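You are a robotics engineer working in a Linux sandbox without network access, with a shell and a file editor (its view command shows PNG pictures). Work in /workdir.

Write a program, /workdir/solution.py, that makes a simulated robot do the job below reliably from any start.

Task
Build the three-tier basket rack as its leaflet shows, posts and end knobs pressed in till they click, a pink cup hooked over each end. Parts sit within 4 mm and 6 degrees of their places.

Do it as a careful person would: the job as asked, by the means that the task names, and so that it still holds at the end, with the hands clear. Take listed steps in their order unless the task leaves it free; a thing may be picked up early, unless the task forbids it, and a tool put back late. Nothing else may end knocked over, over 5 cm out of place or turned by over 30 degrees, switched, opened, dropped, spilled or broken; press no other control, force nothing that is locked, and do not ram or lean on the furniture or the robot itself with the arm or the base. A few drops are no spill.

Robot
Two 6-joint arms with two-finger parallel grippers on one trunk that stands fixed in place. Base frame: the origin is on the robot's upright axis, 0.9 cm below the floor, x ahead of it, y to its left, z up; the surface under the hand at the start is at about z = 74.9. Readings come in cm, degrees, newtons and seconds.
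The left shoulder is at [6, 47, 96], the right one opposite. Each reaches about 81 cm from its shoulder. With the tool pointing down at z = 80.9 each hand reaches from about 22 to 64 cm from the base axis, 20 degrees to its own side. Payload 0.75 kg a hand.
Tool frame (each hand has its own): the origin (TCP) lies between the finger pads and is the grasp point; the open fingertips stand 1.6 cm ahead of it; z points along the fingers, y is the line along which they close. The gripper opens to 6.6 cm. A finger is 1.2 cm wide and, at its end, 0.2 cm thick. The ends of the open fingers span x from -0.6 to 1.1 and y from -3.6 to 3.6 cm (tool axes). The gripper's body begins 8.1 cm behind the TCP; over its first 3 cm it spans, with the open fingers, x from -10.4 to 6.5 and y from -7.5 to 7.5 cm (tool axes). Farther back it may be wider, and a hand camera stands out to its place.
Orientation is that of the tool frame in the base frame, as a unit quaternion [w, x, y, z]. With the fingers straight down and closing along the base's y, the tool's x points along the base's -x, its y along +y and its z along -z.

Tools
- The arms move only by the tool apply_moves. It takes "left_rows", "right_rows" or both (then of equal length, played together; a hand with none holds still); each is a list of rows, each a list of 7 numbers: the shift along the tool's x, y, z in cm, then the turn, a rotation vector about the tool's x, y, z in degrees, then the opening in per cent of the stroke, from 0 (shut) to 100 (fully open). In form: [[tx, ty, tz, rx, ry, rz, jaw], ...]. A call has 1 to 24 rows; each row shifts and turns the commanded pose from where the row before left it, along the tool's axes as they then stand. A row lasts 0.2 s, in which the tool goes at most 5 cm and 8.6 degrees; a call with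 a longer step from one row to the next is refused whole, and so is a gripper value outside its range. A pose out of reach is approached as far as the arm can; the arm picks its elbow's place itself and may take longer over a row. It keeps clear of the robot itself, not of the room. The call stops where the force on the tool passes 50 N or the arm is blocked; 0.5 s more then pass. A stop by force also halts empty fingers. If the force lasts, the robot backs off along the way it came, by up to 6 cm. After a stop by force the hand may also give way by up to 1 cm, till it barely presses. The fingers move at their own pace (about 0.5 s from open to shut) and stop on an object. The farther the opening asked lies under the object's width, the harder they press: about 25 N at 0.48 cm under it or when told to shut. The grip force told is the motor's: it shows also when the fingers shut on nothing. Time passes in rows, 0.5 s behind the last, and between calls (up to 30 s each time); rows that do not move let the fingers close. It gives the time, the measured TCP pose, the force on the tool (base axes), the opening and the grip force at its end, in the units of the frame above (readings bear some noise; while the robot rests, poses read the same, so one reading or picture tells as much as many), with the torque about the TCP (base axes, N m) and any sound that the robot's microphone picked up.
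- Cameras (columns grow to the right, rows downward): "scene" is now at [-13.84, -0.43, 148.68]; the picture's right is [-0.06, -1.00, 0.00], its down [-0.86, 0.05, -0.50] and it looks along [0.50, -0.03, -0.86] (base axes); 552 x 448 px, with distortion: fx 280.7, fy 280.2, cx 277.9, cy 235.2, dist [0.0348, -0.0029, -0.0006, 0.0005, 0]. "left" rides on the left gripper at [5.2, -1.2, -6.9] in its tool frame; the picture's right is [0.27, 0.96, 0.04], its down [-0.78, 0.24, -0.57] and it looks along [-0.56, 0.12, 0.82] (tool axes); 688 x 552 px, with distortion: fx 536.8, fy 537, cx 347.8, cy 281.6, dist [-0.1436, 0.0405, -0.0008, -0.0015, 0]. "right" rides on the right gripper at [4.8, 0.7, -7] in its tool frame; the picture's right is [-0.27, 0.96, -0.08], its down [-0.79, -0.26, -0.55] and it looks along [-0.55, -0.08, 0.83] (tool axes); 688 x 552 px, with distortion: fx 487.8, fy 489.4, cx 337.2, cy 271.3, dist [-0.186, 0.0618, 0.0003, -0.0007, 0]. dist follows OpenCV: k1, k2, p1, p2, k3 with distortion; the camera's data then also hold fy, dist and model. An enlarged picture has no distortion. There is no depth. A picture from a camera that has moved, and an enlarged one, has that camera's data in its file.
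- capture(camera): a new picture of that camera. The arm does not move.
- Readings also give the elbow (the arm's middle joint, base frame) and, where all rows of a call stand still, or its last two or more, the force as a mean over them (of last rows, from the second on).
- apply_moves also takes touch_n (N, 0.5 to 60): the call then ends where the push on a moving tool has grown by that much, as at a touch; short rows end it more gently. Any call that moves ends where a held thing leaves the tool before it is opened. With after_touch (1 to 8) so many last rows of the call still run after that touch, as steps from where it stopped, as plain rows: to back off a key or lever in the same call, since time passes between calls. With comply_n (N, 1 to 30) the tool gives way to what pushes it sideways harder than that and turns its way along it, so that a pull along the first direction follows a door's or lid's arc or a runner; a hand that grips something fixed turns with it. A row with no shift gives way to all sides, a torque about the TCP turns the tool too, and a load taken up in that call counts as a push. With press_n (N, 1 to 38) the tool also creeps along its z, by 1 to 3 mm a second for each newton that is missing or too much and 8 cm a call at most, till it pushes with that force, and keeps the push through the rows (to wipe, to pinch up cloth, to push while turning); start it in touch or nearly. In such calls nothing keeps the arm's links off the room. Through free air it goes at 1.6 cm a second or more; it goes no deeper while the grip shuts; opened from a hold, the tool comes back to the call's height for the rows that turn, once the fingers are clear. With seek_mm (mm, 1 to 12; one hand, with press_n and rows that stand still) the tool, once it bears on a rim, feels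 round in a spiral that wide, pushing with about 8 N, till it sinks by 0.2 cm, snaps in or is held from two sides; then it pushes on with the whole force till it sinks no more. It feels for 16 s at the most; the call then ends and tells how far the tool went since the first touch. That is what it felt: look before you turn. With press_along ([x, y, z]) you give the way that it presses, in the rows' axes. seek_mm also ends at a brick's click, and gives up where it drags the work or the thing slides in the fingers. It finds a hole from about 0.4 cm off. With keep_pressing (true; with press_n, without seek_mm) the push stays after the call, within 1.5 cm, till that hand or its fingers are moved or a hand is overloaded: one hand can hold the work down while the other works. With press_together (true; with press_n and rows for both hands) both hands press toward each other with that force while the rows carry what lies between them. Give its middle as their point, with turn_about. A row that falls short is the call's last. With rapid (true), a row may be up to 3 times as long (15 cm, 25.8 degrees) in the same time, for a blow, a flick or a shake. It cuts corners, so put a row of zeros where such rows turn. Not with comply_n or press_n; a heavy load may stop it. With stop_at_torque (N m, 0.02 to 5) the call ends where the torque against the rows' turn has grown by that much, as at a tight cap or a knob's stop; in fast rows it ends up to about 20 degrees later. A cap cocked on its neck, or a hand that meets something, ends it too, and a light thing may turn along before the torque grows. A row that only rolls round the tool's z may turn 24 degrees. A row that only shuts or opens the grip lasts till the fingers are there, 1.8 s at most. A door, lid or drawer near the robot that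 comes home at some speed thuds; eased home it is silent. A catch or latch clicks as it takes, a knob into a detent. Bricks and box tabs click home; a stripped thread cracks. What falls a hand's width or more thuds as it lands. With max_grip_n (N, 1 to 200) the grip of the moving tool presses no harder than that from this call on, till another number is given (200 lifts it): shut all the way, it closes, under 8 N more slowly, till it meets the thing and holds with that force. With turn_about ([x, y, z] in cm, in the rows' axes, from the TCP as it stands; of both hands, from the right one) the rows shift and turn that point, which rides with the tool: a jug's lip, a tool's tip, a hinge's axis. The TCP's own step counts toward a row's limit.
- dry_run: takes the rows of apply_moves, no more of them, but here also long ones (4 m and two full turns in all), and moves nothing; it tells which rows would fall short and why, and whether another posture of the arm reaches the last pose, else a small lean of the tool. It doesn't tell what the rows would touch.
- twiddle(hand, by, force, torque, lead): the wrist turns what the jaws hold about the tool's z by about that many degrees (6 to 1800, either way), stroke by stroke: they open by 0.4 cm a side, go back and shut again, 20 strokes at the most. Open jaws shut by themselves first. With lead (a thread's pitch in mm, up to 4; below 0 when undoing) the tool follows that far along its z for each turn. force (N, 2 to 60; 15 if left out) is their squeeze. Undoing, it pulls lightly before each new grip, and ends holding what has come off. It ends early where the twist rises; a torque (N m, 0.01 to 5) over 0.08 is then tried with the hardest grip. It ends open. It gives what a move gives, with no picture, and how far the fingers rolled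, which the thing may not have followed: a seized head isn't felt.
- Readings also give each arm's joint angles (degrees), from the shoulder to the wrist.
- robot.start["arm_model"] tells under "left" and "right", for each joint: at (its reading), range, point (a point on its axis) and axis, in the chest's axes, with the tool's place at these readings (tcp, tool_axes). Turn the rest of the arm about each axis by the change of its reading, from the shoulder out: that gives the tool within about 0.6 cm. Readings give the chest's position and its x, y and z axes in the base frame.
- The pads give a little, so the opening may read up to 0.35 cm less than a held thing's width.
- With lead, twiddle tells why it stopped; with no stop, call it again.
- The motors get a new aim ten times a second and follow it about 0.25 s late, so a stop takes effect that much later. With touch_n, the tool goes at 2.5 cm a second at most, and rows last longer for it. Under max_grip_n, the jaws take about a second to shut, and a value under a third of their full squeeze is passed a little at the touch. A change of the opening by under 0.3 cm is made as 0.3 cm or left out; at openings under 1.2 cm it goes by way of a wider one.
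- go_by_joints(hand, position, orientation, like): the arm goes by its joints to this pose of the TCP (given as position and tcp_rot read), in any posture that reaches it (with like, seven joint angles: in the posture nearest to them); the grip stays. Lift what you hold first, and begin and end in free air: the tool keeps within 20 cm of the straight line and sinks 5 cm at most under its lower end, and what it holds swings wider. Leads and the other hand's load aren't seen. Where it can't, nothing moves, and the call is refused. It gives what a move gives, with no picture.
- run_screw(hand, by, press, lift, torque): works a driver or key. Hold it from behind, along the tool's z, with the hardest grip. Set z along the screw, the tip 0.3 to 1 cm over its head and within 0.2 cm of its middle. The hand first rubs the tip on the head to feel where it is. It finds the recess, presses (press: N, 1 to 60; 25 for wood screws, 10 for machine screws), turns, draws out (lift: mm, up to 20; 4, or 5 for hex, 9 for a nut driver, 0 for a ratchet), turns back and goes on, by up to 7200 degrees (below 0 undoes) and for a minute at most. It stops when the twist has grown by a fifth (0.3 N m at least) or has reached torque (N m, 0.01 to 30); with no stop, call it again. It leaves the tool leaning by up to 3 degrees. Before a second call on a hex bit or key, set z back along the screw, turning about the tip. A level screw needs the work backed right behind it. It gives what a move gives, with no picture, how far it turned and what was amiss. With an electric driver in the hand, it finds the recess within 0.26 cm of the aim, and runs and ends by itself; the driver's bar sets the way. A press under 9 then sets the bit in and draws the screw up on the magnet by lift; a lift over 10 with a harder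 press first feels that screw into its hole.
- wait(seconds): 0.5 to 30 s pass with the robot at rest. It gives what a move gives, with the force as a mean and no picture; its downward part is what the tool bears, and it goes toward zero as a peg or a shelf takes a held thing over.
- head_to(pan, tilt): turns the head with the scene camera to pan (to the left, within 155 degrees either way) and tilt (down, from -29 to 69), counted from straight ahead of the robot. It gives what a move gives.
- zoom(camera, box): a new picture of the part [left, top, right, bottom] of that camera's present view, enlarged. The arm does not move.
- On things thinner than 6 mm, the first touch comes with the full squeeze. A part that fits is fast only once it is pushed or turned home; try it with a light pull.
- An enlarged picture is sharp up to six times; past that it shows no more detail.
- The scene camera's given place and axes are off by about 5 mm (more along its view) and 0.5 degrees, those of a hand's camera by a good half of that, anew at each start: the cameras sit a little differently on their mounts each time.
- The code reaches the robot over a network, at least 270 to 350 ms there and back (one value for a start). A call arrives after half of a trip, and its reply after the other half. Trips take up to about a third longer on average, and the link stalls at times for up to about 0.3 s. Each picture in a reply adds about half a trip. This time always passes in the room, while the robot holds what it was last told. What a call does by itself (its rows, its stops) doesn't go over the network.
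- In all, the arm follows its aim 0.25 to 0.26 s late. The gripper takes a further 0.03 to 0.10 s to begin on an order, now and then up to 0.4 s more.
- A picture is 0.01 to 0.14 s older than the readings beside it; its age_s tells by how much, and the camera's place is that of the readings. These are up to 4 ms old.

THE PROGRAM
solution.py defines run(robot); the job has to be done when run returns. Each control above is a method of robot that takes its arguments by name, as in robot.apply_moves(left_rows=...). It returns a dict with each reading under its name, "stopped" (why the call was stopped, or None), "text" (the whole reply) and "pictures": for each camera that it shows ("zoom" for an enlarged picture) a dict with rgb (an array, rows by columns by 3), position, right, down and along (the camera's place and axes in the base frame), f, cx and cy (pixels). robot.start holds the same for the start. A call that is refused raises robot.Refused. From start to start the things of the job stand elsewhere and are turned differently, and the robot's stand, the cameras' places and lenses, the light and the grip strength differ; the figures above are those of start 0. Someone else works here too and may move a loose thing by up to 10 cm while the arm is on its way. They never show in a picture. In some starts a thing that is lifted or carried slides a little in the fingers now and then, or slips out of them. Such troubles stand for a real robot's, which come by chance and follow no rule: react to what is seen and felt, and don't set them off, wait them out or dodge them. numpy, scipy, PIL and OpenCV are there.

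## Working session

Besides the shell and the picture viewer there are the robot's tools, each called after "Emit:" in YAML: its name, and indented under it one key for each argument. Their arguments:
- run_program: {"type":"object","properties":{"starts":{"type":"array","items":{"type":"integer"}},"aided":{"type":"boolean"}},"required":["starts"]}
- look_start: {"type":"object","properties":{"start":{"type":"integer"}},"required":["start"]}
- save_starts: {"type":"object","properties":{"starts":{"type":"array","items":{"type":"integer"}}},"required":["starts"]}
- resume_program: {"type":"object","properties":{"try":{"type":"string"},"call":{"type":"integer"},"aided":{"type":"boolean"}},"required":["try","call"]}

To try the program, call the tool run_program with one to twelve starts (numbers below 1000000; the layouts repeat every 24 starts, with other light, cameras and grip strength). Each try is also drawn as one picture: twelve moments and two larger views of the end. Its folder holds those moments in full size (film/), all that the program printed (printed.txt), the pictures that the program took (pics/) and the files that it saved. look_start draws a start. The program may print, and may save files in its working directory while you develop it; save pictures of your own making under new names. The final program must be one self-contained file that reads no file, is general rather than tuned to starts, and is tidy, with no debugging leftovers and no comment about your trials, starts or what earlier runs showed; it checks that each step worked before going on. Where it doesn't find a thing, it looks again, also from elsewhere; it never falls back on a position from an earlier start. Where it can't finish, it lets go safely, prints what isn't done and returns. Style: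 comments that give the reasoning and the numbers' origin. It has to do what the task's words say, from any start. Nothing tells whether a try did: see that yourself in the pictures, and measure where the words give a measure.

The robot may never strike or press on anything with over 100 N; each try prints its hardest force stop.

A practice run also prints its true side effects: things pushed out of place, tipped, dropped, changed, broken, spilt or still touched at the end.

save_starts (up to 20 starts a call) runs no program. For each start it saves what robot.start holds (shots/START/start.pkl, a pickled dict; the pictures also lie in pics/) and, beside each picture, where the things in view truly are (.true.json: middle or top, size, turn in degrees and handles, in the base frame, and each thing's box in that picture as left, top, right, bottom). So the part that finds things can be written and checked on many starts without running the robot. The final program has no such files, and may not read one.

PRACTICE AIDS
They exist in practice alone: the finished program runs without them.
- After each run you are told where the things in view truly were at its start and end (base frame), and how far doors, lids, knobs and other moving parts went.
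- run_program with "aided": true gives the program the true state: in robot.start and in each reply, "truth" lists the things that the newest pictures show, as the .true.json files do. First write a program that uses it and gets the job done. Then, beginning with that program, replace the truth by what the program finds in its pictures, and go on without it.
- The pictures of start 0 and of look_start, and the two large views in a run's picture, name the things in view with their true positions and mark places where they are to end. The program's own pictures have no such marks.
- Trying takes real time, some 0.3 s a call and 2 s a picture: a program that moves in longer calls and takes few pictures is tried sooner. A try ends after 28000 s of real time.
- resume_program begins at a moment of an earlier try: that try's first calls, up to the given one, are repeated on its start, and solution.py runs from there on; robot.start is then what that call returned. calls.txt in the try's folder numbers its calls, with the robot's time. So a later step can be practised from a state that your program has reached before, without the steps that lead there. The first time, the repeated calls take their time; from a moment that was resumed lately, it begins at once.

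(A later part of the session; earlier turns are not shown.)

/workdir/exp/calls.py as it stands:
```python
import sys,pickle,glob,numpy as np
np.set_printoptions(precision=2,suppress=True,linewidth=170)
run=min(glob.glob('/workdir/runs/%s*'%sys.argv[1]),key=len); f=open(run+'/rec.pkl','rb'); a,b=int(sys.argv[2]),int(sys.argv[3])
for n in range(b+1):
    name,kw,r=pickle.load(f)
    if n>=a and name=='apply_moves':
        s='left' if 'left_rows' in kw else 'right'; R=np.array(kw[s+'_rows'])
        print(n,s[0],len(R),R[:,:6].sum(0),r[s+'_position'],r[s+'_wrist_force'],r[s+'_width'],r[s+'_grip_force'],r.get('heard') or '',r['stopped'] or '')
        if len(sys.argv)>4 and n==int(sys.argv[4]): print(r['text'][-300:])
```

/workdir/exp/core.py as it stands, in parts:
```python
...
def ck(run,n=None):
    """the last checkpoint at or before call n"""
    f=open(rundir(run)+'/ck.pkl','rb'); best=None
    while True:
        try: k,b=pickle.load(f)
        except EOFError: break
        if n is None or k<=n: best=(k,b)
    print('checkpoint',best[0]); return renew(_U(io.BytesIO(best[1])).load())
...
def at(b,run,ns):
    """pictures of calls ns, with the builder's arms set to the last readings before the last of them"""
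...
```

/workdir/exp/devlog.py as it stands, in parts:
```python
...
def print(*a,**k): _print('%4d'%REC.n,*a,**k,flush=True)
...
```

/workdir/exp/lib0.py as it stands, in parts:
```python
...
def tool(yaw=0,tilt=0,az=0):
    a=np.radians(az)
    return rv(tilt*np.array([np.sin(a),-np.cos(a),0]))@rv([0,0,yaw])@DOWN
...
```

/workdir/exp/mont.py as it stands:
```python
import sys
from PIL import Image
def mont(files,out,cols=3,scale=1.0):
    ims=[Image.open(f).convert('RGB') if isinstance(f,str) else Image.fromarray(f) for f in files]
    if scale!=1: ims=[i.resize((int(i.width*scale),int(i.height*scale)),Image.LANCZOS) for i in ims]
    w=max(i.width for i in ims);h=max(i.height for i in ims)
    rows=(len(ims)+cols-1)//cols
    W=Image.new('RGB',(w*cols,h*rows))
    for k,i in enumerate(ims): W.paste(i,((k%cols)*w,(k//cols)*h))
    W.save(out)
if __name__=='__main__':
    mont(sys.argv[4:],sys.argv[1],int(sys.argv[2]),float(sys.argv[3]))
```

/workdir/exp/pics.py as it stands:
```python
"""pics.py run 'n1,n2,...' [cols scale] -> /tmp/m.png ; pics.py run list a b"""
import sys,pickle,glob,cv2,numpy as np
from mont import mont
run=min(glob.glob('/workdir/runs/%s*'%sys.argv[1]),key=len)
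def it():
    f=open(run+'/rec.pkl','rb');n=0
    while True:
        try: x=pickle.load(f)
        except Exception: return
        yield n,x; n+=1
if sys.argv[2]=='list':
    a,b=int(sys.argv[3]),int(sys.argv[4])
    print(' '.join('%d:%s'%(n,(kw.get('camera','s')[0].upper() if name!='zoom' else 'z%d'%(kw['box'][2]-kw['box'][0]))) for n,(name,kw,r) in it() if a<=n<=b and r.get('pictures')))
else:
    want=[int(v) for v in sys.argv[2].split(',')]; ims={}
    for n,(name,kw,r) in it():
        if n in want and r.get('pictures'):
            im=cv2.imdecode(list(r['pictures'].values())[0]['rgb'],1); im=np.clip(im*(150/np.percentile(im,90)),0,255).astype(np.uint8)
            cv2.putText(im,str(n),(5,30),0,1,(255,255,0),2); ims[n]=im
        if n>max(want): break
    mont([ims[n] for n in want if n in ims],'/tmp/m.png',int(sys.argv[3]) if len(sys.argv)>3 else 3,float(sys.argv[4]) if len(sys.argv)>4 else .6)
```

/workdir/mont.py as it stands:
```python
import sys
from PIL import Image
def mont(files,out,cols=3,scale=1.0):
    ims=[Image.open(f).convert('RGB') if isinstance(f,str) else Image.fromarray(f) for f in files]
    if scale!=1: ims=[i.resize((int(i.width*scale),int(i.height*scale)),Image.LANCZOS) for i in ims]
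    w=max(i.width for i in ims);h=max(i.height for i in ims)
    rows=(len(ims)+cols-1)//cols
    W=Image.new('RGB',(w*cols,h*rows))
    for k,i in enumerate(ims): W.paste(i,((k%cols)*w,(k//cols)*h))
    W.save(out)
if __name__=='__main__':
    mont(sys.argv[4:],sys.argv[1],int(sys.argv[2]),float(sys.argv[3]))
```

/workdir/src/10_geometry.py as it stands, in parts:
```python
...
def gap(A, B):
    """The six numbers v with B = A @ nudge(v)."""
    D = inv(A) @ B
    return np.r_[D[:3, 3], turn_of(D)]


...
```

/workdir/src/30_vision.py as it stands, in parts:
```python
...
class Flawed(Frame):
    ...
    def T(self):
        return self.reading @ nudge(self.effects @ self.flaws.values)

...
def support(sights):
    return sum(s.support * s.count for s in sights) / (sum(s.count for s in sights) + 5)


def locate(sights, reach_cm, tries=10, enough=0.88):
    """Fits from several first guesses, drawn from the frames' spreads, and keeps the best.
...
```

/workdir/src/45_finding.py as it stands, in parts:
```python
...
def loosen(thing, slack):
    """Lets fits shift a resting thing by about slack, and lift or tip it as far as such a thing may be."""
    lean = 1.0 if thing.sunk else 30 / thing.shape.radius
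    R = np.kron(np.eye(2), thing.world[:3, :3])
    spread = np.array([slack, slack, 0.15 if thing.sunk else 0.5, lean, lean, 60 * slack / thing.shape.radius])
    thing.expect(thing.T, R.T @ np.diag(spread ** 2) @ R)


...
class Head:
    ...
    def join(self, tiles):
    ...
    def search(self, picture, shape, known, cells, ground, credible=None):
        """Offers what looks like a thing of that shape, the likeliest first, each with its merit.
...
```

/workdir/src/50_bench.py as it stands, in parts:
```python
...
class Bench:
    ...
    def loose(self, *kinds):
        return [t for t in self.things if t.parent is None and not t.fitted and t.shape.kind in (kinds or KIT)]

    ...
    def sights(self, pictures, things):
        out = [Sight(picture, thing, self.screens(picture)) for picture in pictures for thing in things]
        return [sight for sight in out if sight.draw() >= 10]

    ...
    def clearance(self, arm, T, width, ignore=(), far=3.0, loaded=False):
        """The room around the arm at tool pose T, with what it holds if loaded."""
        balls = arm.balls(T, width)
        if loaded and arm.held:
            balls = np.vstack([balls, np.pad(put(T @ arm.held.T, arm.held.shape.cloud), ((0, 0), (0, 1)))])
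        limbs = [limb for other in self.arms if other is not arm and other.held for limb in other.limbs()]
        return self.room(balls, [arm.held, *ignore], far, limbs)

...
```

```bash
cd /workdir && exp/lg 020_start16 185 240 "cal " | cut -c1-170 | head -40; python3 exp/calls.py 020_start16 208 218 | cut -c1-200; echo; exp/lg 020_start16 565 660 "cal " | cut -c1-150 | head -50;  exp/lg 020_start21 830 860 "cal " | cut -c1-150
```

```text
 188 at pick [0.02 0.03 0.] [0.16 -0.02 0.05] [2.2 3.8 4.4]
 189 shut 2.25 2.5
 190 lifted [0.01 -0.08 1.97] [-0.17 0.04 -0.12] [2.9 4.7 -7.3]
 195 held [0.02 0.01 -0.1 -0.45 0.45 0.19] [(0.98, 54), (0.91, 68)]
 198 aligned 2 [0.04 0.38] 0.2 [-9. -6.3 4.1]
 199 down [0.05 0.11] -0.09 2.4 0
 200 down [0.08 0.1] -0.45 13.2 0
 206 seated False [-0.07 0. 0.14 -0.37 0.3 0.] [(1.0, 89), (0.99, 88)]
 206 TAKE short post t=499.4 left cost 1.91 open 2.8 tilt 38 [45.4 13.68 75.05] -> [30.01 28.25 74.4] [-56. 47. 86. 49. 55. 85.]
 212 seen [0.05 0.02 0.1] [-0.15 -0.08 0.22] [(0.94, 101), (0.86, 20)]
 215 Setback: the left arm was stopped: stopped in row 3 (left hand): the force on the tool passed its limit at 61 N (the readings are from after the 
 226 TAKE short post t=544.1 left cost 2.30 open 2.8 tilt 38 [45.45 13.7 75.15] -> [30.01 28.25 74.4] [-56. 47. 86. 49. 54. 85.]
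 231 seen [-0.02 -0.03 0.02] [-0.49 0.1 0.73] [(0.97, 120), (0.54, 10)]
 236 at pick [0.09 -0. 0.11] [-0.05 0.27 0.02] [0.9 -2.7 6.]
 237 shut 1.91 2.0
 238 lifted [-0.16 0.16 1.61] [0.56 -0.37 0.12] [9.5 -12.9 -9.5]
208 l 24 [-28.23  14.5   -3.99 -29.81  20.73 165.75] [43.89, 15.3, 111.73] [-12.6, 17.2, -10.3] 2.77 0.0  
209 l 13 [-15.81   9.62  23.75   0.18   0.05   2.43] [43.9, 12.08, 82.35] [2.1, -2.9, 5.3] 2.77 0.1  
210 l 5 [-1.72 -0.28  3.46  0.13  0.37 -0.56] [44.26, 12.81, 79.35] [1.5, -3.6, 10.8] 2.74 0.0  
213 l 3 [-1.1  -0.32  1.41  0.58 -0.55  0.34] [44.35, 12.79, 79.21] [0.0, -10.8, 23.2] 2.63 0.1  
214 l 4 [-1.79 -0.47  2.26  1.14 -2.21  0.49] [44.5, 12.71, 79.14] [-4.3, -8.5, 41.8] 2.5 0.1  
215 l 5 [-2.12 -0.69  2.75  2.02 -2.07  1.11] [44.6, 12.74, 79.25] [-2.6, 4.2, 3.0] 2.74 0.1  stopped in row 3 (left hand): the force on the tool passed its limit at 61 N (the readings are from after 
217 l 3 [0. 0. 0. 0. 0. 0.] [44.47, 12.81, 78.96] [-0.5, 0.8, 4.1] 3.24 0.1  
218 l 7 [ 4.12  0.44 -5.86 -1.35  0.21 -0.29] [44.53, 12.05, 83.43] [0.2, 0.8, -7.9] 3.24 0.0  

 565 aligned 3 [0.09 3.78] 2.86 [8.5 19. 1.5]
 566 down [0.11 3.26] -0.29 0.4 4
 567 down [0.09 3.08] -1.09 2.4 4
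 568 down [0.05 2.31] -1.76 3.4 4
 569 down [0.11 1.24] -1.69 -2.0 4
 570 down [0.14 0.75] -2.21 7.5 4
 574 held [-0.04 0. 0.03 -0.04 0.69 -0.1] [(0.9, 40), (0.8, 80)]
 574 rack [-0.02 -0.4 0.88] [(0.41, 59), (0.99, 385)]
 578 aligned 4 [0.05 3.65] 1.83 [8.4 16.8 6.6]
 579 down [0.07 3.32] -0.34 0.8 4
 580 down [0.1 3.26] -0.9 -0.1 4
 581 down [0.15 3.16] -1.26 3.6 4
 582 down [0.11 2.5] -1.6 4.4 4
 583 down [0.13 2.18] -2.3 14.8 4
 588 held [-0.08 0. -0.09 0.12 -2.36 -1.17] [(0.84, 38), (0.7, 82)]
 588 held [0.19 0.01 0.08 0.06 -11.8 -0.37] [(0.83, 36), (0.81, 79)]
 588 held [-0.04 -0.07 1.09 0.75 -6.1 -1.26] [(0.9, 39), (0.75, 83)]
 588 rack [-0.22 -0.08 0.93] [(0.75, 52), (0.99, 384)]
 590 aligned 2 [0.12 3.66] 1.67 [-0.9 -2.1 0.3]
 591 down [0.04 3.67] -0.57 4.1 4
 595 held [-0.07 0.01 0.07 0.09 -0.04 -0.17] [(0.79, 39), (0.69, 96)]
 595 held [2.31 -0.22 -2.48 -0.44 -12. 2.26] [(0.76, 44), (0.9, 87)]
 595 rack [-0. 0.01 0.] [(0.68, 54), (0.99, 402)]
 596 aligned 1 [0.07 2.67] 1.29 [-7.4 -13.6 -1.4]
 597 down [0.05 1.65] -0.39 7.1 4
 598 down [0.16 0.67] -0.41 8.2 4
 599 down [0.27 0.63] -0.89 10.5 4
 605 rack [0.01 -0.01 0.04] [(0.79, 68), (0.98, 382)]
 605 seated True [0.01 0.21 0.04 0.64 0.29 0.86] [(0.59, 130), (0.76, 111)]
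 605 seated False [0.36 0.28 0.68 0.38 9.53 -0.11] [(0.76, 126), (0.85, 121)]
 609 studied [28.36 -1.32 89.19] 17 6 0.91 0 3
 609 Setback: the divider does not sit in its place
 618 TAKE divider t=1219.1 right cost 0.19 open 2.3 tilt 1 [28.36 -1.32 89.19] -> [29.28 -1.6 87.32] [63. 35. 66. 1. 79. 57.]
 622 seen [-0.22 0.03 0.56] [-0.12 1.21 -0.42] [(0.91, 117), (0.86, 148)]
 626 at pick [-0.01 -0.02 -0.03] [0.25 0.35 0.23] [-3.2 -7.2 0.1]
 627 shut 0.2 0.3
 628 lifted [0.07 -0.12 2.02] [-0.11 -0.21 0.31] [-1.1 -1. -8.4]
 632 held [0.22 -0.07 -0.55 -0.07 -1.49 -0.15] [(0.83, 42), (0.91, 107)]
 632 rack [0.01 -0.01 0.02] [(0.93, 164), (0.98, 408)]
 635 held [-0.02 -0.01 -0.06 0.03 0.37 -0.03] [(0.9, 42), (0.92, 99)]
 635 rack [-0.03 0. -0.] [(0.78, 142), (0.98, 384)]
 637 aligned 2 [0.06 4.01] 3.06 [13.8 23.3 3.7]
 638 down [0.09 3.36] -0.12 -2.3 4
 639 down [0.08 3.38] -1.24 -4.5 4
 640 down [0.2 3.36] -1.96 1.0 4
 644 held [0.04 0.01 0.06 -0.03 -0.43 0.07] [(0.88, 42), (0.9, 101)]
 644 rack [0.02 0. -0.] [(0.91, 144), (0.98, 380)]
 646 aligned 2 [0.08 4.19] 0.91 [2.5 3.4 5.8]
 647 down [0.06 3.49] 0.53 -0.7 4
 648 down [0.07 3.03] 0.56 -1.4 4
 830 press [0.03 -0.03 0.12] -1.57 [2.1 -3.6 22.9] 10
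 831 press [-0.01 0.06 0.12] -1.97 [2.2 -3. 24.3] 10
 832 press [0.01 0.14 0.12] -2.36 [-0.9 3.5 24.7] 10
 833 press [0.01 0.12 0.03] -2.67 [-1.5 5.9 26.5] 11
 835 TAKE knob t=1524.1 right cost 0.92 open 4.5 tilt 50 [33.87 -29.11 75.62] -> [33.96 12.26 98.15] [57. 38. 111. -45. 70. 151.]
 840 seen [0.14 -0.13 0.1] [-17.75 0.17 3.66] [(1.0, 50)]
 840 Setback: there is no room to take the knob as it lies
 849 TAKE knob t=1545.6 right cost 0.77 open 4.5 tilt 34 [34.01 -29.24 75.72] -> [33.96 12.26 98.15] [22. 36. 103. 19. 71. -135.]
 853 seen [-0.07 0.12 0.03] [11.15 -2.4 -1.85] [(0.79, 65), (0.76, 86)]
 857 at pick [0.02 0.01 0.15] [0.19 -0.15 -0.17] [-11.8 -3.8 6.3]
 858 shut 2.27 2.46
 859 lifted [0.07 0.01 1.69] [0.16 -0.33 0.48] [13. 5.3 -9.2]
```

```bash
cd /workdir && python3 exp/pics.py 020_start16 list 200 235; python3 exp/pics.py 020_start16 list 555 612; python3 exp/pics.py 020_start16 211,212,230,231,573,574,587,588,594,595,604,605 4 0.6
```

```text
205:R 206:z92 211:L 212:z92 221:z138 222:z138 223:z138 224:z138 225:z138 226:z138 230:L 231:z92
558:R 559:z95 561:R 562:z92 573:R 574:z92 587:R 588:z92 594:R 595:z92 604:R 605:z92 607:R 609:R
```

View /tmp/m.png

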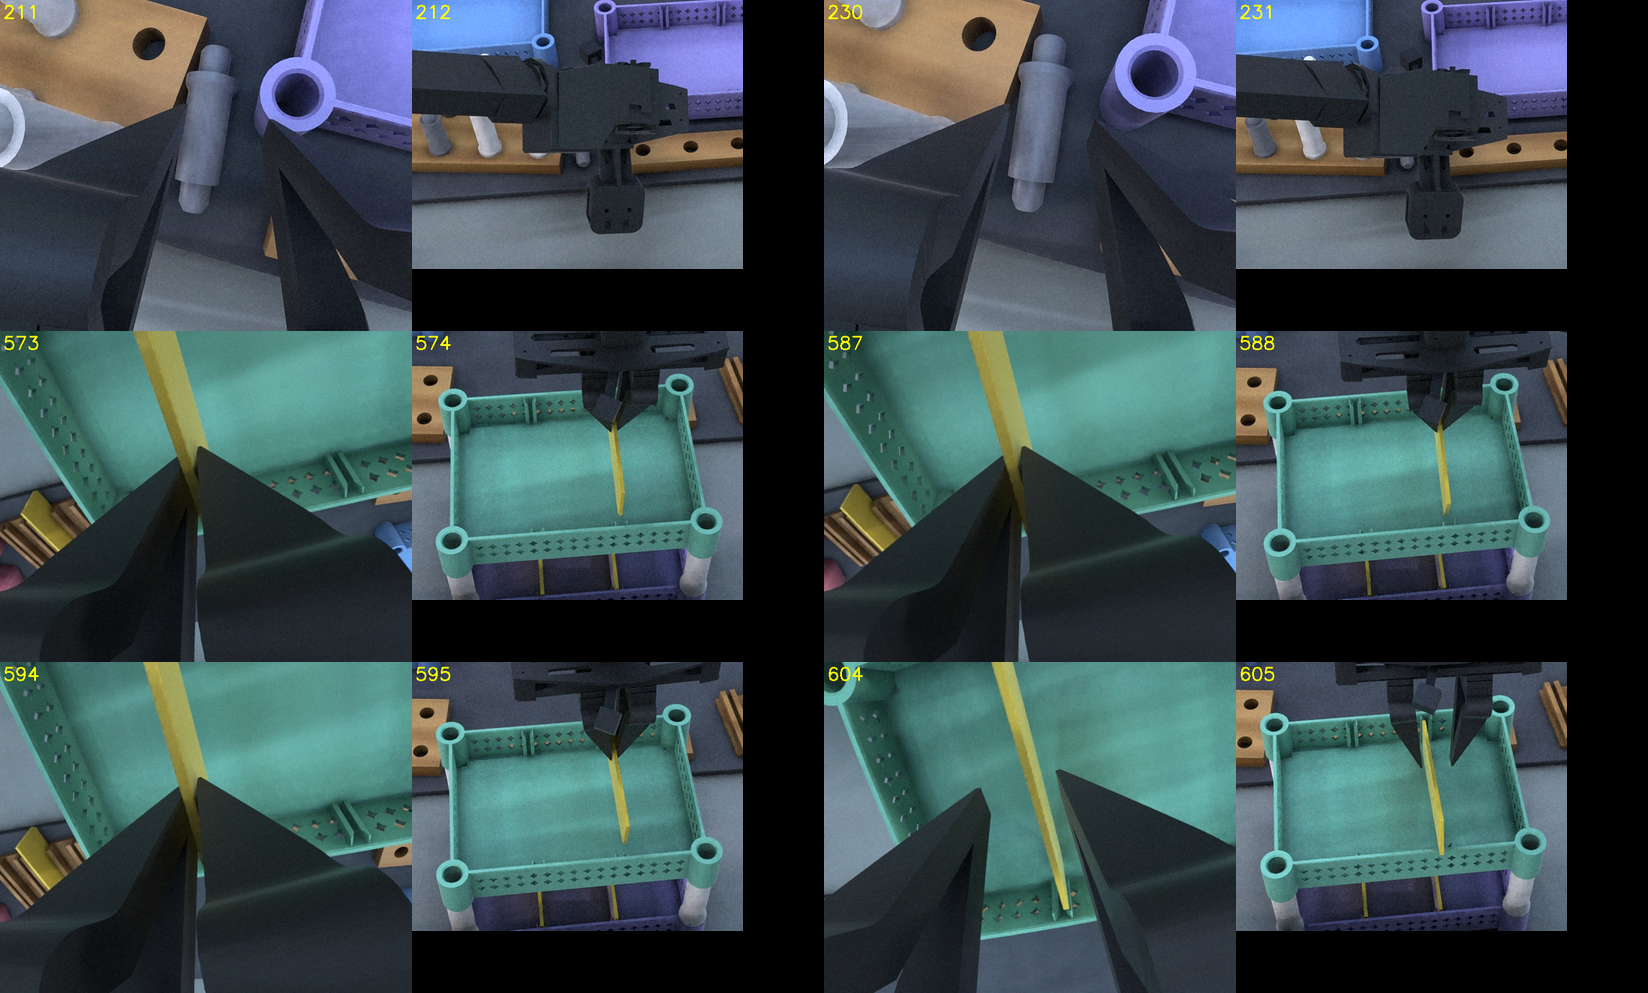

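```bash
cd /workdir && cat > exp/retries.py <<'E'
import sys,glob,re,collections
for run in sys.argv[1:]:
  tot=collections.Counter(); re_=collections.Counter()
  for f in sorted(glob.glob('/workdir/runs/%s*/log.txt'%run)):
    for blk in re.split(r'\n(?= *\d+ TAKE)',open(f).read())[1:]:
        kind=re.search(r'TAKE (.*) t=',blk)[1]; tot[kind]+=1
        parts=blk.split('aligned')
        if len(parts)>2 and 'Given up' not in blk:
            re_[kind]+=1
            print(f.split('/')[-2],blk.split()[0],kind,len(parts)-1)
            for p in parts[1:3]:
                L=p.splitlines(); print('     ',re.sub(r' +',' ',L[0]),'|',' '.join('%s/%s/%s'%m for m in re.findall(r'down \[ ?\S+ +(\S+?) *\] (\S+) (\S+)',p))[-130:])
  print(run,{k:(re_[k],tot[k]) for k in tot})
E
python3 exp/retries.py 016 020; cat > /tmp/t.py <<'E'
import sys; sys.path[:0]=['/workdir','/workdir/exp']
from core import *
b=ck('020_start16',216); B=b.bench; a=B.arms[0]
for n in (209,210,213,214):
    at(b,'020_start16',[n]); print(n,a.tool.T[:3,3],B.clearance(a,a.tool.T,a.width))
P,=at(b,'020_start16',[211]); t=B.loose('purple')[0]; loosen(t,.5); S=B.sights([P],[t]); locate(S,1.5); print(gap(t.prior,t.T),support(S))
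E
python3 /tmp/t.py
```

```text
016_start0 484 green 3
       2 [0.08 1.82] 2.07 [ 3.6 -10.9 -2.2] | 1.75/-0.86/4.3
       3 [0.05 1.48] 1.0 [-5.4 18.4 -2.9] | 1.29/-0.49/7.9
016_start0 529 divider 6
       2 [0.05 3.72] 0.06 [2.2 4.1 6. ] | 3.26/-0.21/-1.0 3.12/-0.64/5.2
       2 [0.04 3.82] 1.09 [ 5.5 12.3 4. ] | 3.77/-0.71/1.8 3.27/-0.61/0.8 3./-1.17/8.9 2.54/-1.96/10.5
016_start1 435 green 2
       3 [0.14 1.97] 0.67 [-3.1 6.7 -1.6] | 1.77/-0.41/6.7
       3 [0.1 1.94] 0.01 [ 1. -3.7 4.6] | 1.54/-0.02/-0.5 0.99/0.09/-1.0 0.56/0.07/-0.1 0.16/0.04/2.3
016_start12 184 purple 3
       6 [0.43 0.95] -2.54 [ -0.7 -10.3 37.3] | 0.94/-0.3/4.5
       6 [0.6 0.95] -2.58 [ 7.7 11. 41.8] | 0.93/-0.23/-2.5 0.9/-0.46/-4.1 0.89/-0.74/-1.7 0.87/-1.02/-1.7 0.82/-1.29/0.2 0.82/-1.63/1.4 0.82/-1.96/-1.0
016_start12 606 short post 2
       2 [0.06 1.89] 1.16 [ 2. -2. -3.5] | 1.75/-0.48/6.6
       2 [0.08 1.82] 0.07 [-2.1 2. 2.8] | 1.43/-0.06/2.9 1./-0.08/2.8 0.22/-0.15/4.5
016_start13 772 knob 2
       5 [0.07 1.77] 0.72 [ -5. -13.8 -5. ] | 1.57/-0.45/11.5
       2 [0.06 1.86] 0.12 [1.7 1.7 7. ] | 1.28/0.13/-0.2 0.98/-0.03/-1.3 0.42/0.07/-1.1 0.25/-0.06/0.3
016_start19 217 divider 2
       3 [0.06 4.1 ] 0.68 [ -8.3 -16.3 0.7] | 3.74/-0.15/3.1 3.54/-0.49/4.7
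       4 [0.07 4.09] 0.64 [ -6.1 -15.7 1.2] | 3.85/-0.3/2.5 3.21/-0.29/2.2 2.31/-0.39/2.9 1.17/-0.25/3.5 0.26/-0.34/3.8
016_start19 399 long post 3
       5 [0.18 1.3 ] 2.76 [ 10.6 -25.1 -1.3] | 1.18/-2.2/4.7
       4 [0.06 1.71] 0.99 [-8.6 20.8 0. ] | 1.29/-0.11/2.2 1.29/-0.62/7.8
016_start4 185 purple 5
       6 [0.27 0.75] -1.69 [-3.2 -8.9 27.5] | 0.78/-0.4/-1.1 0.78/-0.77/4.9
       6 [0.22 0.72] -1.63 [-1.4 -5.3 22. ] | 0.76/-0.41/8.9
016_start4 274 divider 6
       5 [0.07 4.09] 0.59 [2.2 5.6 4.2] | 3.7/-0.25/0.6 3.47/-0.43/3.0 3.15/-0.53/3.9 2.37/-0.86/6.5 2.29/-1.79/16.3
       2 [0.06 4.4 ] 1.77 [ 7. 14.1 -2.5] | 4.16/-0.88/2.3 3.98/-1.41/6.5
016_start4 394 divider 7
       5 [0.03 4.08] 0.78 [4.5 8.1 2.4] | 3.75/-0.33/-1.7 3.47/-0.5/3.5 3.15/-0.63/2.7 2.39/-0.88/5.6 1.56/-1.05/7.2 1.53/-2.01/18.0
       4 [0.09 4.17] 0.51 [ -5.7 -11.7 0.6] | 3.75/-0.04/2.0 3.36/-0.17/3.0 2.37/-0.3/4.3 1.78/-0.71/10.8 1.76/-1.69/19.7
016_start5 511 divider 2
       3 [0.05 4.06] 1.85 [ 1.6 4.7 -2.7] | 3.56/-0.27/5.8 3.45/-0.76/6.9
       3 [0.09 3.71] 2.05 [ 9.1 18.6 2.4] | 3.36/-0.36/3.0 3.04/-0.71/1.4 2.54/-1.46/2.9 1.94/-1.86/4.1 0.76/-1.67/0.7 0.39/-1.91/3.9 0.09/-1.92/3.1
016_start5 923 cup 2
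       1 [0.12 1.96] 0.29 [-2.4 -5.7 0.2] | 1.74/-0.35/6.3
       2 [0.14 2.12] 0.08 [1.5 0.1 5.1] | 1.77/0.04/1.7 1.35/0.05/1.8 0.92/-0.01/0.7 0.18/-0.08/1.6
016_start8 585 short post 2
       3 [0.18 1.43] 0.47 [-5.3 7.5 -0.3] | 1./-0.03/0.7 0.82/-0.42/7.4
       2 [0.04 1.75] 0.35 [-4.8 6.8 -0.4] | 1.4/-0.1/5.1 1.03/-0.18/5.8 0.56/-0.16/6.4 0.19/-0.2/6.3
016_start8 630 short post 2
       2 [0.09 1.74] 0.59 [-2.3 10.1 0.6] | 1.32/-0.07/1.9 1.27/-0.48/6.1
       2 [0.26 1.31] 0.81 [-2.7 10.7 -0.3] | 1.27/-0.41/3.7 0.92/0.03/4.9 0.41/-0.52/5.3 0.14/-0.57/1.3
016_start9 337 long post 2
       4 [0.04 1.56] 1.63 [ 6.5 -12.8 1.2] | 1.53/-0.95/1.1 1.49/-1.4/4.9
       3 [0.03 1.45] 2.06 [ 8.3 -15.5 0.1] | 1.2/-0.84/2.7 1.14/-1.53/2.5 0.89/-1.76/4.5 0.25/-1.86/4.6
016_start9 495 divider 2
       3 [0.06 3.93] 2.51 [ 3.9 21. 0.1] | 3.52/-0.54/2.4 2.97/-0.65/2.7 2.57/-1.93/5.2
       6 [0.08 4.06] 1.68 [ 2.3 13.4 2.4] | 3.65/-0.32/1.1 3.21/-0.61/1.9 2.55/-1.24/3.8 1.46/-1.14/2.9 0.53/-1.21/3.3 0.17/-1.23/2.8
016 {'knob': (1, 83), 'purple': (2, 12), 'divider': (6, 52), 'long post': (2, 50), 'green': (2, 13), 'short post': (3, 48), 'blue': (0, 11), 'cup': (1, 38)}
020_start15 397 green 2
       6 [0.16 1.43] 0.89 [-3.5 9.2 -0.3] | 1.32/-0.36/4.5
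       2 [0.08 1.74] 0.56 [-1.5 5.9 1. ] | 1.35/-0.07/2.2 0.99/-0.17/2.8 0.61/-0.25/3.9 0.13/-0.22/4.0
020_start16 543 divider 4
       3 [0.09 3.78] 2.86 [ 8.5 19. 1.5] | 3.26/-0.29/0.4 3.08/-1.09/2.4 2.31/-1.76/3.4 1.24/-1.69/-2.0 0.75/-2.21/7.5
       4 [0.05 3.65] 1.83 [ 8.4 16.8 6.6] | 3.32/-0.34/0.8 3.26/-0.9/-0.1 3.16/-1.26/3.6 2.5/-1.6/4.4 2.18/-2.3/14.8
020_start16 618 divider 2
       2 [0.06 4.01] 3.06 [13.8 23.3 3.7] | 3.36/-0.12/-2.3 3.38/-1.24/-4.5 3.36/-1.96/1.0
       2 [0.08 4.19] 0.91 [2.5 3.4 5.8] | 3.49/0.53/-0.7 3.03/0.56/-1.4 2.16/0.22/-4.7 1.32/0.05/-0.4 0.32/0.05/0.2 -0.01/0.08/-0.2
020_start21 138 divider 6
       4 [0.05 3.83] 0.82 [3.7 9.8 3.1] | 3.68/-0.59/2.3 3.27/-0.63/1.2 3.11/-0.82/2.1 2.07/-0.85/4.1 1.54/-1.32/10.9 1.4/-2.2/16.2
       6 [0.03 4.14] 0.27 [0.9 3.1 3.4] | 3.89/-0.2/2.5 3.26/-0.02/1.1 2.82/-0.03/1.5 2.15/-0.37/5.3 1.83/-1.05/15.6
020_start22 491 divider 2
       3 [0.08 3.9 ] 2.23 [ 8.8 18.5 0.8] | 3.48/-0.21/-4.5 3.14/-0.69/-2.9 2.67/-1.8/4.1
       6 [0.18 3.85] 1.15 [ 7.1 13.1 3.7] | 3.63/-0.81/-2.2 3.4/-1.03/1.9 2.39/-1.02/2.6 1.42/-1.04/1.7 0.51/-1.13/1.5 0.26/-1.24/4.4
020_start22 647 short post 2
       2 [0.04 2.08] 0.77 [-2.6 9.8 -0.9] | 1.86/-0.24/5.3
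       1 [0.07 1.8 ] 3.11 [ 3.5 -21.7 0.9] | 1.56/-0.47/1.8 1.1/-0.41/0.3 0.83/-1.11/0.9 0.39/-2.06/5.4 0.35/-2.36/0.9
020_start28 178 divider 2
       3 [0.07 4.03] 1.56 [ 6.4 14.9 -1.4] | 3.85/-1.0/5.1
       2 [0.07 4.13] 0.23 [1.3 3.8 5.1] | 3.56/0.12/-0.4 3.06/0.25/-0.5 1.87/0.49/-1.0 0.93/0.38/-0.3 0.31/0.05/-0.8 0.27/-0.21/2.5
020_start44 379 long post 2
       4 [0.05 1.19] 2.7 [ 11. -20.4 -0.9] | 1.12/-1.6/2.4 0.98/-2.07/4.8
       2 [0.03 1.68] 0.39 [ 3.2 -5.6 5.1] | 1.25/-0.02/0.2 0.7/0.08/0.6 0.23/-0.0/0.1
020 {'knob': (0, 66), 'purple': (0, 20), 'divider': (5, 39), 'long post': (1, 47), 'green': (1, 9), 'short post': (1, 38), 'blue': (0, 9), 'cup': (0, 28)}
checkpoint 215
209 [43.87 11.35 83.1 ] 2.7348184001133546
210 [44.21 11.99 80.07] 0.31196594034460645
213 [44.28 11.93 79.94] 0.24882150373156264
214 [44.42 11.84 79.86] 0.20179588455128794
[-0.09 -0.11 -0.02 -0.11 -0.29 -0.72] 0.8153846080486591
```

```bash
cd /workdir && exp/lg 020_start21 138 262 "cal " | cut -c1-120 | head -75; python3 exp/pics.py 020_start21 list 150 262
```

```text
 138 TAKE divider t=321.5 right cost 0.10 open 1.6 tilt 0 [42.83 -27.99 77.25] -> [27.43 -0.99 76.96] [28. 28. 105. 0. 4
 142 seen [-0.18 0.07 0.15] [0.12 0.07 -0.17] [(0.77, 87), (0.9, 135)]
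 147 at pick [-0.07 -0. -0.05] [-0.27 0.12 0.02] [-4.2 -1.2 4.7]
 148 shut 0.18 0.29
 149 lifted [-0.07 -0.02 1.71] [0.15 -0.22 -0.09] [-1.8 -1.3 -9.4]
 153 held [0.11 0.05 -0.2 -0.03 -1.12 0.41] [(1.0, 31), (0.97, 73)]
 153 rack [-0.01 -0.02 0.01] [(0.93, 55), (0.88, 354)]
 156 held [0.18 -0. -0.11 0.08 -1.45 0.34] [(1.0, 31), (0.86, 74)]
 156 rack [-0. -0.01 0.03] [(0.81, 37), (0.84, 295)]
 160 aligned 4 [0.05 3.83] 0.82 [3.7 9.8 3.1]
 161 down [0.18 3.68] -0.59 2.3 0
 162 down [0.04 3.27] -0.63 1.2 0
 163 down [0.05 3.11] -0.82 2.1 0
 164 down [0.09 2.07] -0.85 4.1 0
 165 down [0.1 1.54] -1.32 10.9 0
 166 down [0.51 1.4] -2.2 16.2 0
 171 held [0.35 0.01 0.32 0.34 2.75 0.58] [(0.76, 34), (0.99, 72)]
 171 rack [-0.21 0.09 -2.11] [(1.0, 38), (0.81, 306)]
 178 aligned 6 [0.03 4.14] 0.27 [0.9 3.1 3.4]
 179 down [0.12 3.89] -0.2 2.5 0
 180 down [0.08 3.26] -0.02 1.1 0
 181 down [0.06 2.82] -0.03 1.5 0
 182 down [0.16 2.15] -0.37 5.3 0
 183 down [0.32 1.83] -1.05 15.6 0
 188 held [0.03 0.01 0.19 0.08 2.12 -0.28] [(0.62, 40), (0.86, 71)]
 188 rack [-0.07 0.05 -0.02] [(0.88, 42), (0.8, 291)]
 192 aligned 4 [0.05 4.09] 0.48 [1.7 4.2 3.]
 193 down [0.03 3.87] -0.34 2.4 0
 194 down [0.05 3.54] -0.35 1.9 0
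 195 down [0.29 2.72] 0.01 -1.0 0
 196 down [0.31 2.23] -0.44 4.2 0
 200 held [0.15 0.04 0.12 -0.18 3.03 0.24] [(0.81, 39), (0.93, 59)]
 200 rack [-0.01 0.01 -0.01] [(0.93, 42), (0.8, 287)]
 202 aligned 2 [0.03 4.04] 1.74 [0.3 1.5 -3.8]
 203 down [0.24 4.1] -1.11 5.1 0
 207 held [-0.15 0.01 -0.07 -0.13 3.13 0.09] [(0.99, 40), (0.86, 56)]
 207 rack [0.01 0.01 -0.03] [(0.86, 42), (0.77, 283)]
 209 aligned 2 [0.04 4.16] 0.36 [2.8 5.9 3.7]
 210 down [0.14 3.98] -0.28 2.9 0
 211 down [0.09 3.44] -0.19 0.6 0
 212 down [0.14 3.02] -0.23 2.0 0
 213 down [0.15 2.37] -0.57 5.0 0
 214 down [0.32 2.1] -1.31 16.6 0
 219 held [0.06 -0. 0.23 0.45 3.12 -0.11] [(0.55, 42), (0.9, 52)]
 219 held [-0.66 -0.04 -0.25 0.26 15.18 -0.94] [(0.95, 47), (0.91, 56)]
 219 rack [-0.05 0.01 0.01] [(1.0, 39), (0.76, 278)]
 225 aligned 6 [0.08 3.76] 0.52 [-3.7 -16.3 1.7]
 226 down [0.07 3.36] -0.05 1.6 0
 227 down [0.04 2.92] -0.07 3.3 0
 228 down [0.08 1.9] -0.1 3.6 0
 229 down [0.2 1.06] -0.37 3.5 0
 230 down [0.21 0.41] -0.67 5.1 0
 231 down [0.19 0.33] -0.89 6.4 0
 236 rack [0.07 0.1 -0.62] [(0.99, 88), (0.74, 267)]
 236 seated True [0. 0.07 -0.01 0.03 -0.09 0.08] [(1.0, 68), (0.48, 31)]
 236 TAKE divider t=487.6 right cost 0.48 open 1.6 tilt 8 [51.01 -28.51 77.25] -> [26.83 5.27 76.95] [26. 41. 81. -9. 61
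 240 seen [-0.06 0.06 0.12] [0.2 0.07 0.29] [(0.97, 88), (0.99, 115)]
 246 at pick [-0.02 0.06 -0.01] [0.15 -0.22 -0.28] [2.9 1.6 3.]
 247 shut 0.18 0.29
 248 lifted [-0.26 -0.2 1.52] [-0.71 0.38 0.01] [-1.3 -0.3 -9.6]
 252 held [0.03 0.02 -0.21 -0.2 -0.77 0.14] [(1.0, 30)]
 252 rack [-0. 0. -0.01] [(0.08, 40), (0.75, 285)]
 255 held [0.01 -0. -0.09 0.05 -0.42 0.13] [(1.0, 30)]
 255 rack [-0. 0.01 0.02] [(0.24, 41), (0.75, 245)]
 257 aligned 2 [0.07 3.93] 0.11 [2.1 5.4 5.4]
 258 down [0.03 3.5] -0.02 -0.5 0
 259 down [0.05 3.28] -0.25 1.7 0
 260 down [0.08 2.74] -0.16 0.3 0
 261 down [0.07 1.65] -0.07 -0.3 0
 262 down [0.05 0.67] -0.09 -0.7 0
152:R 153:z92 155:R 156:z92 170:R 171:z92 187:R 188:z92 199:R 200:z92 206:R 207:z92 218:R 219:z92 235:R 236:z92 239:R 240:z92 251:R 252:z92 254:R 255:z92
```

```bash
cd /workdir && python3 exp/pics.py 020_start21 155,156,170,171,187,188,206,207,218,219,235,236 4 0.6; grep -n "class Divider" -A32 src/20_shapes.py; grep -n "class Basket" -A62 src/20_shapes.py
```

```text
135:class Divider(Shape):
136-    """Origin in the middle, x along its length, z up. Its two lower corners are cut off."""
137-
138-    tint = tint_of((165, 150, 45))
139-    spacing = 0.25
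140-
141-    def __init__(self, scale):
142-        plate = np.vstack([corners((-x, x), (-0.15, 0.15), (z, 1.9)) for x, z in ((6.8, -1.6), (6.5, -1.9))])
143-        super().__init__("divider", scale, [plate], [plate])
144-        self.girth = 0.3 * scale
145-
146-    def edges(self, eye):
147-        """Before another divider only its brighter top face stands out, so that face's near border counts too."""
148-        side = np.sign(eye[1])
149-        self.borders = []
150-        if abs(eye[1]) > self.girth:
151-            self.border([(6.8 * side, 0.15 * side, 1.9), (-6.8 * side, 0.15 * side, 1.9)], 0.4)
152-        return super().edges(eye)
153-
154-    def grips(self):
155-        return wall_grips([((x / 6) ** 2, (x, 0, 1.9), Y) for x in (0, 2, 4)], self.scale, 0.55)
156-
157-    def buried(self, points):
158-        return (points[:, 2] < -0.7) & (abs(points[:, 0]) < 4.5)
159-
160-
161-class FlatDivider(Divider):
162-    """A divider that has fallen over, so that only its long edges can be gripped."""
163-
164-    spacing = 0.1
165-
166-    def __init__(self, scale):
167-        super().__init__(scale)
100:class Basket(Shape):
101-    """Origin in the middle of the top, x along the long walls."""
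102-
103-    COLOURS = {"purple": (110, 105, 180), "green": (60, 140, 105), "blue": (65, 125, 175)}
104-    SOCKETS = [(10, 7), (-10, 7), (-10, -7), (10, -7)]
105-    SLOTS = (-3.33, 3.33)
106-    DEPTH = 3.65
107-
108-    def __init__(self, kind, scale):
109-        height = 4.8 if kind == "purple" else 4.0
110-        pieces = [corners((-10, 10), (-7, 7), (-4.0, -3.75))]
111-        pieces += [corners((-9, 9), (y - 0.15, y + 0.15), (-4, 0)) for y in (-7, 7)]
112-        pieces += [corners((x - 0.15, x + 0.15), (-6, 6), (-4, 0)) for x in (-10, 10)]
113-        pieces += [np.vstack([ring(1.25, z, 12, at) for z in (0, -height)]) for at in self.SOCKETS]
114-        pieces += [corners((x - 0.5, x + 0.5), (6.2 * side, 6.9 * side), (-4, -0.1))
115-                   for x in self.SLOTS for side in (-1, 1)]
116-        super().__init__(kind, scale, pieces, [])
117-        self.tint = tint_of(self.COLOURS[kind])
118-        self.height, self.girth = height * scale, 0.3 * scale
119-        self.sockets = np.c_[self.SOCKETS, np.zeros(4)] * scale
120-        for at in self.SOCKETS:
121-            self.border(ring(1.25, 0, 48, at), 0.25, closed=True)
122-            self.border(ring(0.75, -0.05, 48, at)[::-1], 0.3, closed=True)
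123-        for side in (-1, 1):
124-            for face in (-1, 1):
125-                ends = side * face * np.array([1, -1])
126-                self.border([(8.6 * e, side * (7 + 0.15 * face), 0) for e in ends], 0.45)
127-                self.border([(side * (10 + 0.15 * face), -5.6 * e, 0) for e in ends], 0.45)
128-
129-    def grips(self):
130-        """The nearer to the middle the less it droops; the ribs on the long walls are left free."""
131-        return wall_grips([((x / 8) ** 2, (x, 7, 0), Y) for x in (-6, 0, 6)]
132-                          + [(0.2 + (y / 8) ** 2, (10, y, 0), X) for y in (-4, -2, 0, 2, 4)], self.scale, 1.4)
133-
134-
135-class Divider(Shape):
136-    """Origin in the middle, x along its length, z up. Its two lower corners are cut off."""
137-
138-    tint = tint_of((165, 150, 45))
139-    spacing = 0.25
140-
141-    def __init__(self, scale):
142-        plate = np.vstack([corners((-x, x), (-0.15, 0.15), (z, 1.9)) for x, z in ((6.8, -1.6), (6.5, -1.9))])
143-        super().__init__("divider", scale, [plate], [plate])
144-        self.girth = 0.3 * scale
145-
146-    def edges(self, eye):
147-        """Before another divider only its brighter top face stands out, so that face's near border counts too."""
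148-        side = np.sign(eye[1])
149-        self.borders = []
150-        if abs(eye[1]) > self.girth:
151-            self.border([(6.8 * side, 0.15 * side, 1.9), (-6.8 * side, 0.15 * side, 1.9)], 0.4)
152-        return super().edges(eye)
153-
154-    def grips(self):
155-        return wall_grips([((x / 6) ** 2, (x, 0, 1.9), Y) for x in (0, 2, 4)], self.scale, 0.55)
156-
157-    def buried(self, points):
158-        return (points[:, 2] < -0.7) & (abs(points[:, 0]) < 4.5)
159-
160-
161-class FlatDivider(Divider):
162-    """A divider that has fallen over, so that only its long edges can be gripped."""
```

View /tmp/m.png

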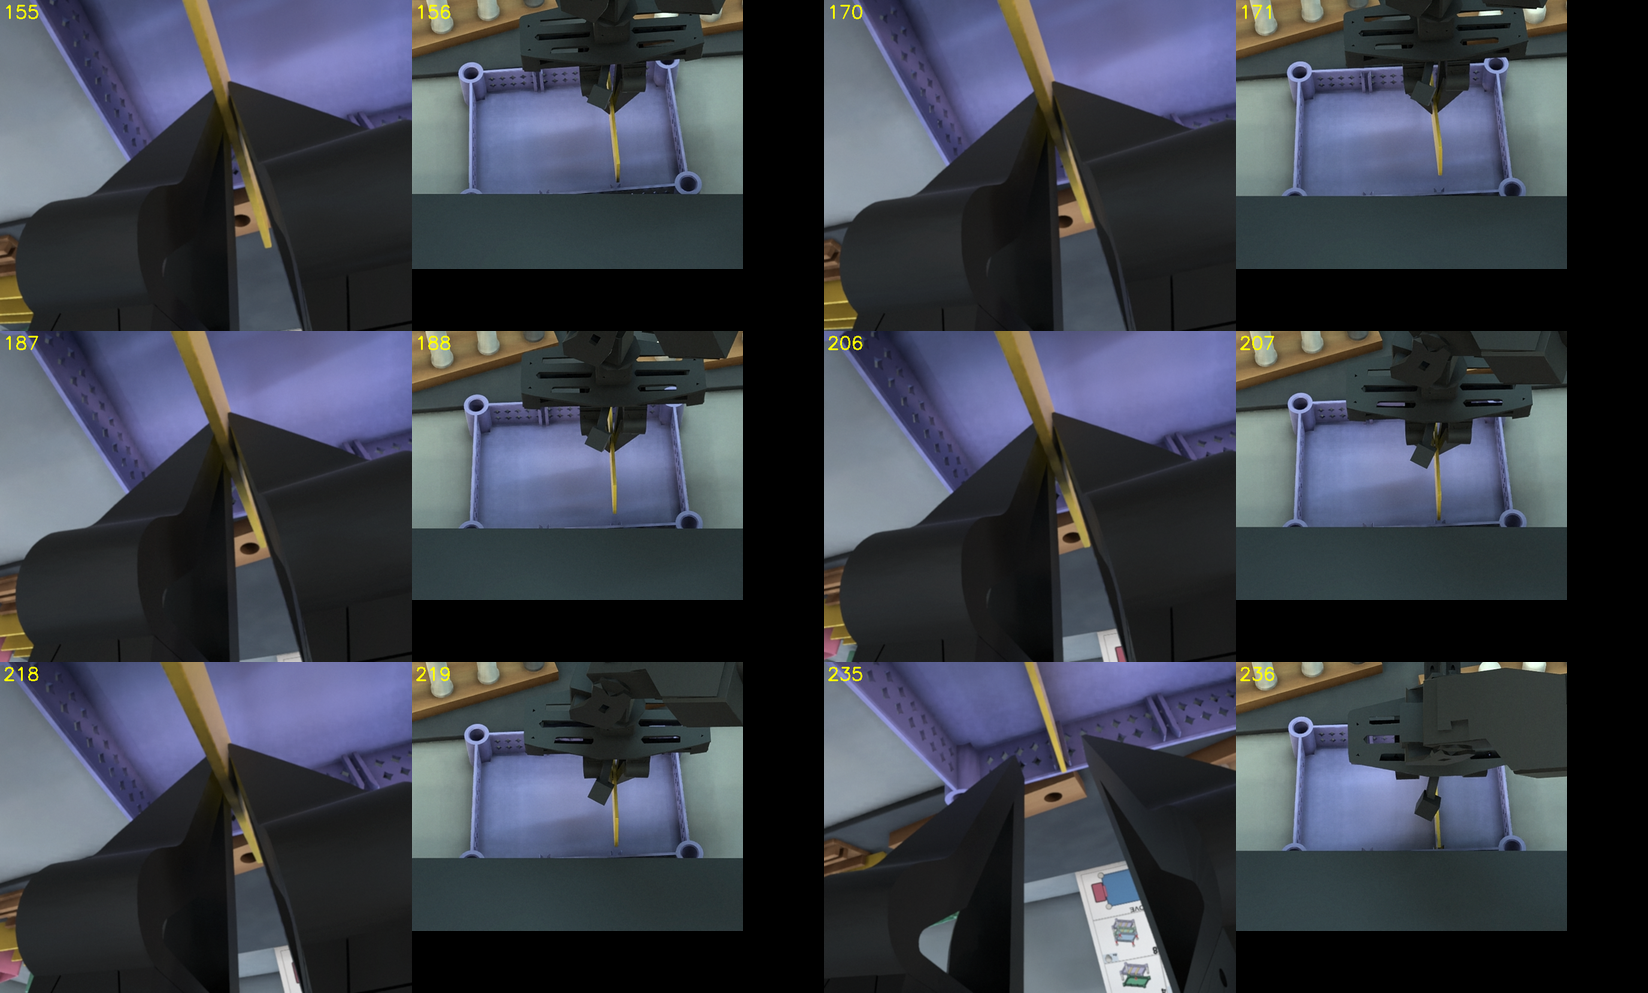

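```bash
cd /workdir && cat > /tmp/t.py <<'E'
import sys,glob,re,numpy as np
np.set_printoptions(precision=2,suppress=True,linewidth=170)
rows=[]
for f in sorted(glob.glob('/workdir/runs/016*/log.txt')+glob.glob('/workdir/runs/020*/log.txt')):
    for blk in re.split(r'\n(?= *\d+ TAKE)',open(f).read())[1:]:
        if 'TAKE divider' not in blk or 'aligned' not in blk: continue
        parts=blk.split('aligned')
        H=np.array([[float(v) for v in m.split()] for m in re.findall(r'held \[(.*?)\]',parts[0])])
        D=[float(v) for v in re.findall(r'down \[ ?\S+ +(\S+?) *\]',parts[1])]
        st=re.findall(r'seated True \[(.*?)\]',blk); rk=re.findall(r'rack \[(.*?)\]',parts[1])
        to=[float(v) for v in re.search(r'-> \[(.*?)\]',blk)[1].split()]
        rows.append((round(D[-1],2),f.split('/')[-2][1:].replace('start',''),blk.split()[0],round(to[0],1),round(to[2]),H.sum(0)[[0,1,2,4,5]],np.array([float(v) for v in rk[0].split()]) if rk else None))
H=np.array([r[5] for r in rows if r[0]<.7]); print(H.mean(0),H.std(0),np.percentile(abs(H),90,axis=0))
R=np.array([r[6] for r in rows if r[0]<.7 and r[6] is not None]); print(R.mean(0),R.std(0))
print(np.sort([r[0] for r in rows]))
for r in rows:
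    if r[0]>.5 or abs(r[5][0])>.22: print(*r)
E
python3 /tmp/t.py
```

```text
[ 0.03 -0.01 -0.09 -0.04 -0.14] [0.11 0.1  0.23 0.88 0.33] [0.21 0.14 0.39 1.32 0.55]
[-0.01  0.03 -0.  ] [0.07 0.11 0.22]
[-0.09 -0.04 -0.03 -0.02  0.01  0.03  0.04  0.04  0.05  0.06  0.09  0.09  0.1   0.1   0.1   0.1   0.11  0.11  0.12  0.12  0.12  0.12  0.12  0.13  0.13  0.13  0.13  0.13
  0.14  0.14  0.14  0.14  0.15  0.15  0.16  0.16  0.16  0.16  0.17  0.17  0.17  0.17  0.18  0.18  0.18  0.19  0.2   0.2   0.2   0.2   0.2   0.2   0.2   0.2   0.2   0.21
  0.21  0.21  0.21  0.22  0.22  0.22  0.22  0.23  0.24  0.24  0.25  0.25  0.25  0.25  0.26  0.29  0.32  0.32  0.34  0.39  0.5   0.75  1.4   1.53  2.29  2.57  2.67  3.12
  3.36  3.45  3.54  3.85]
3.12 16_0 529 27.2 88 [ 0.24 -0.08 -0.14 -0.08 -0.36] [0.   0.01 0.  ]
0.25 16_12 503 28.8 89 [ 0.27  0.   -0.39 -1.86  0.28] [-0.08  0.28 -0.54]
3.54 16_19 217 28.0 77 [ 0.11 -0.05 -0.06 -0.21 -0.35] [-0.   -0.   -0.02]
2.29 16_4 274 29.6 77 [ 0.36  0.24 -0.58 -2.53 -1.  ] [-0.31  0.6  -2.08]
1.53 16_4 394 28.5 77 [ 0.47  0.18 -1.19 -4.94 -0.7 ] [-0.3   0.44 -1.04]
3.45 16_5 511 29.2 88 [ 0.25 -0.08 -0.19 -0.39  0.21] [-0. -0.  0.]
0.2 16_8 457 27.5 87 [ 0.25 -0.05 -0.37 -1.24 -0.37] [-0.04  0.02  0.18]
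0.16 16_9 198 26.6 77 [-0.23  0.02 -0.04 -0.25 -0.2 ] [-0.    0.11  0.04]
2.57 16_9 495 26.6 88 [-0.04  0.14 -0.01  1.01 -0.14] [ 0.08 -0.03 -0.07]
0.29 20_16 296 28.6 76 [-0.3   0.01  0.4   1.97 -0.69] [ 0.04 -0.23  0.49]
0.05 20_16 330 28.2 76 [-0.24 -0.13  0.23  0.68 -0.75] [0.02 0.09 0.04]
0.75 20_16 543 28.7 87 [-0.5   0.1   0.21  3.1  -0.86] [-0.02 -0.4   0.88]
3.36 20_16 618 29.3 87 [ 0.2  -0.08 -0.61 -1.12 -0.18] [ 0.02  0.   -0.  ]
1.4 20_21 138 27.4 77 [ 0.29  0.05 -0.31 -2.57  0.75] [-0.21  0.09 -2.11]
2.67 20_22 491 28.5 89 [-0.1  -0.03  0.15  1.37 -0.16] [ 0.02 -0.02  0.02]
3.85 20_28 178 29.3 77 [-0.08  0.04  0.14  0.93  0.34] [ 0. -0. -0.]
0.34 20_28 435 29.4 89 [-0.34 -0.1   0.36  2.5  -0.52] [-0.03 -0.3   0.51]
```

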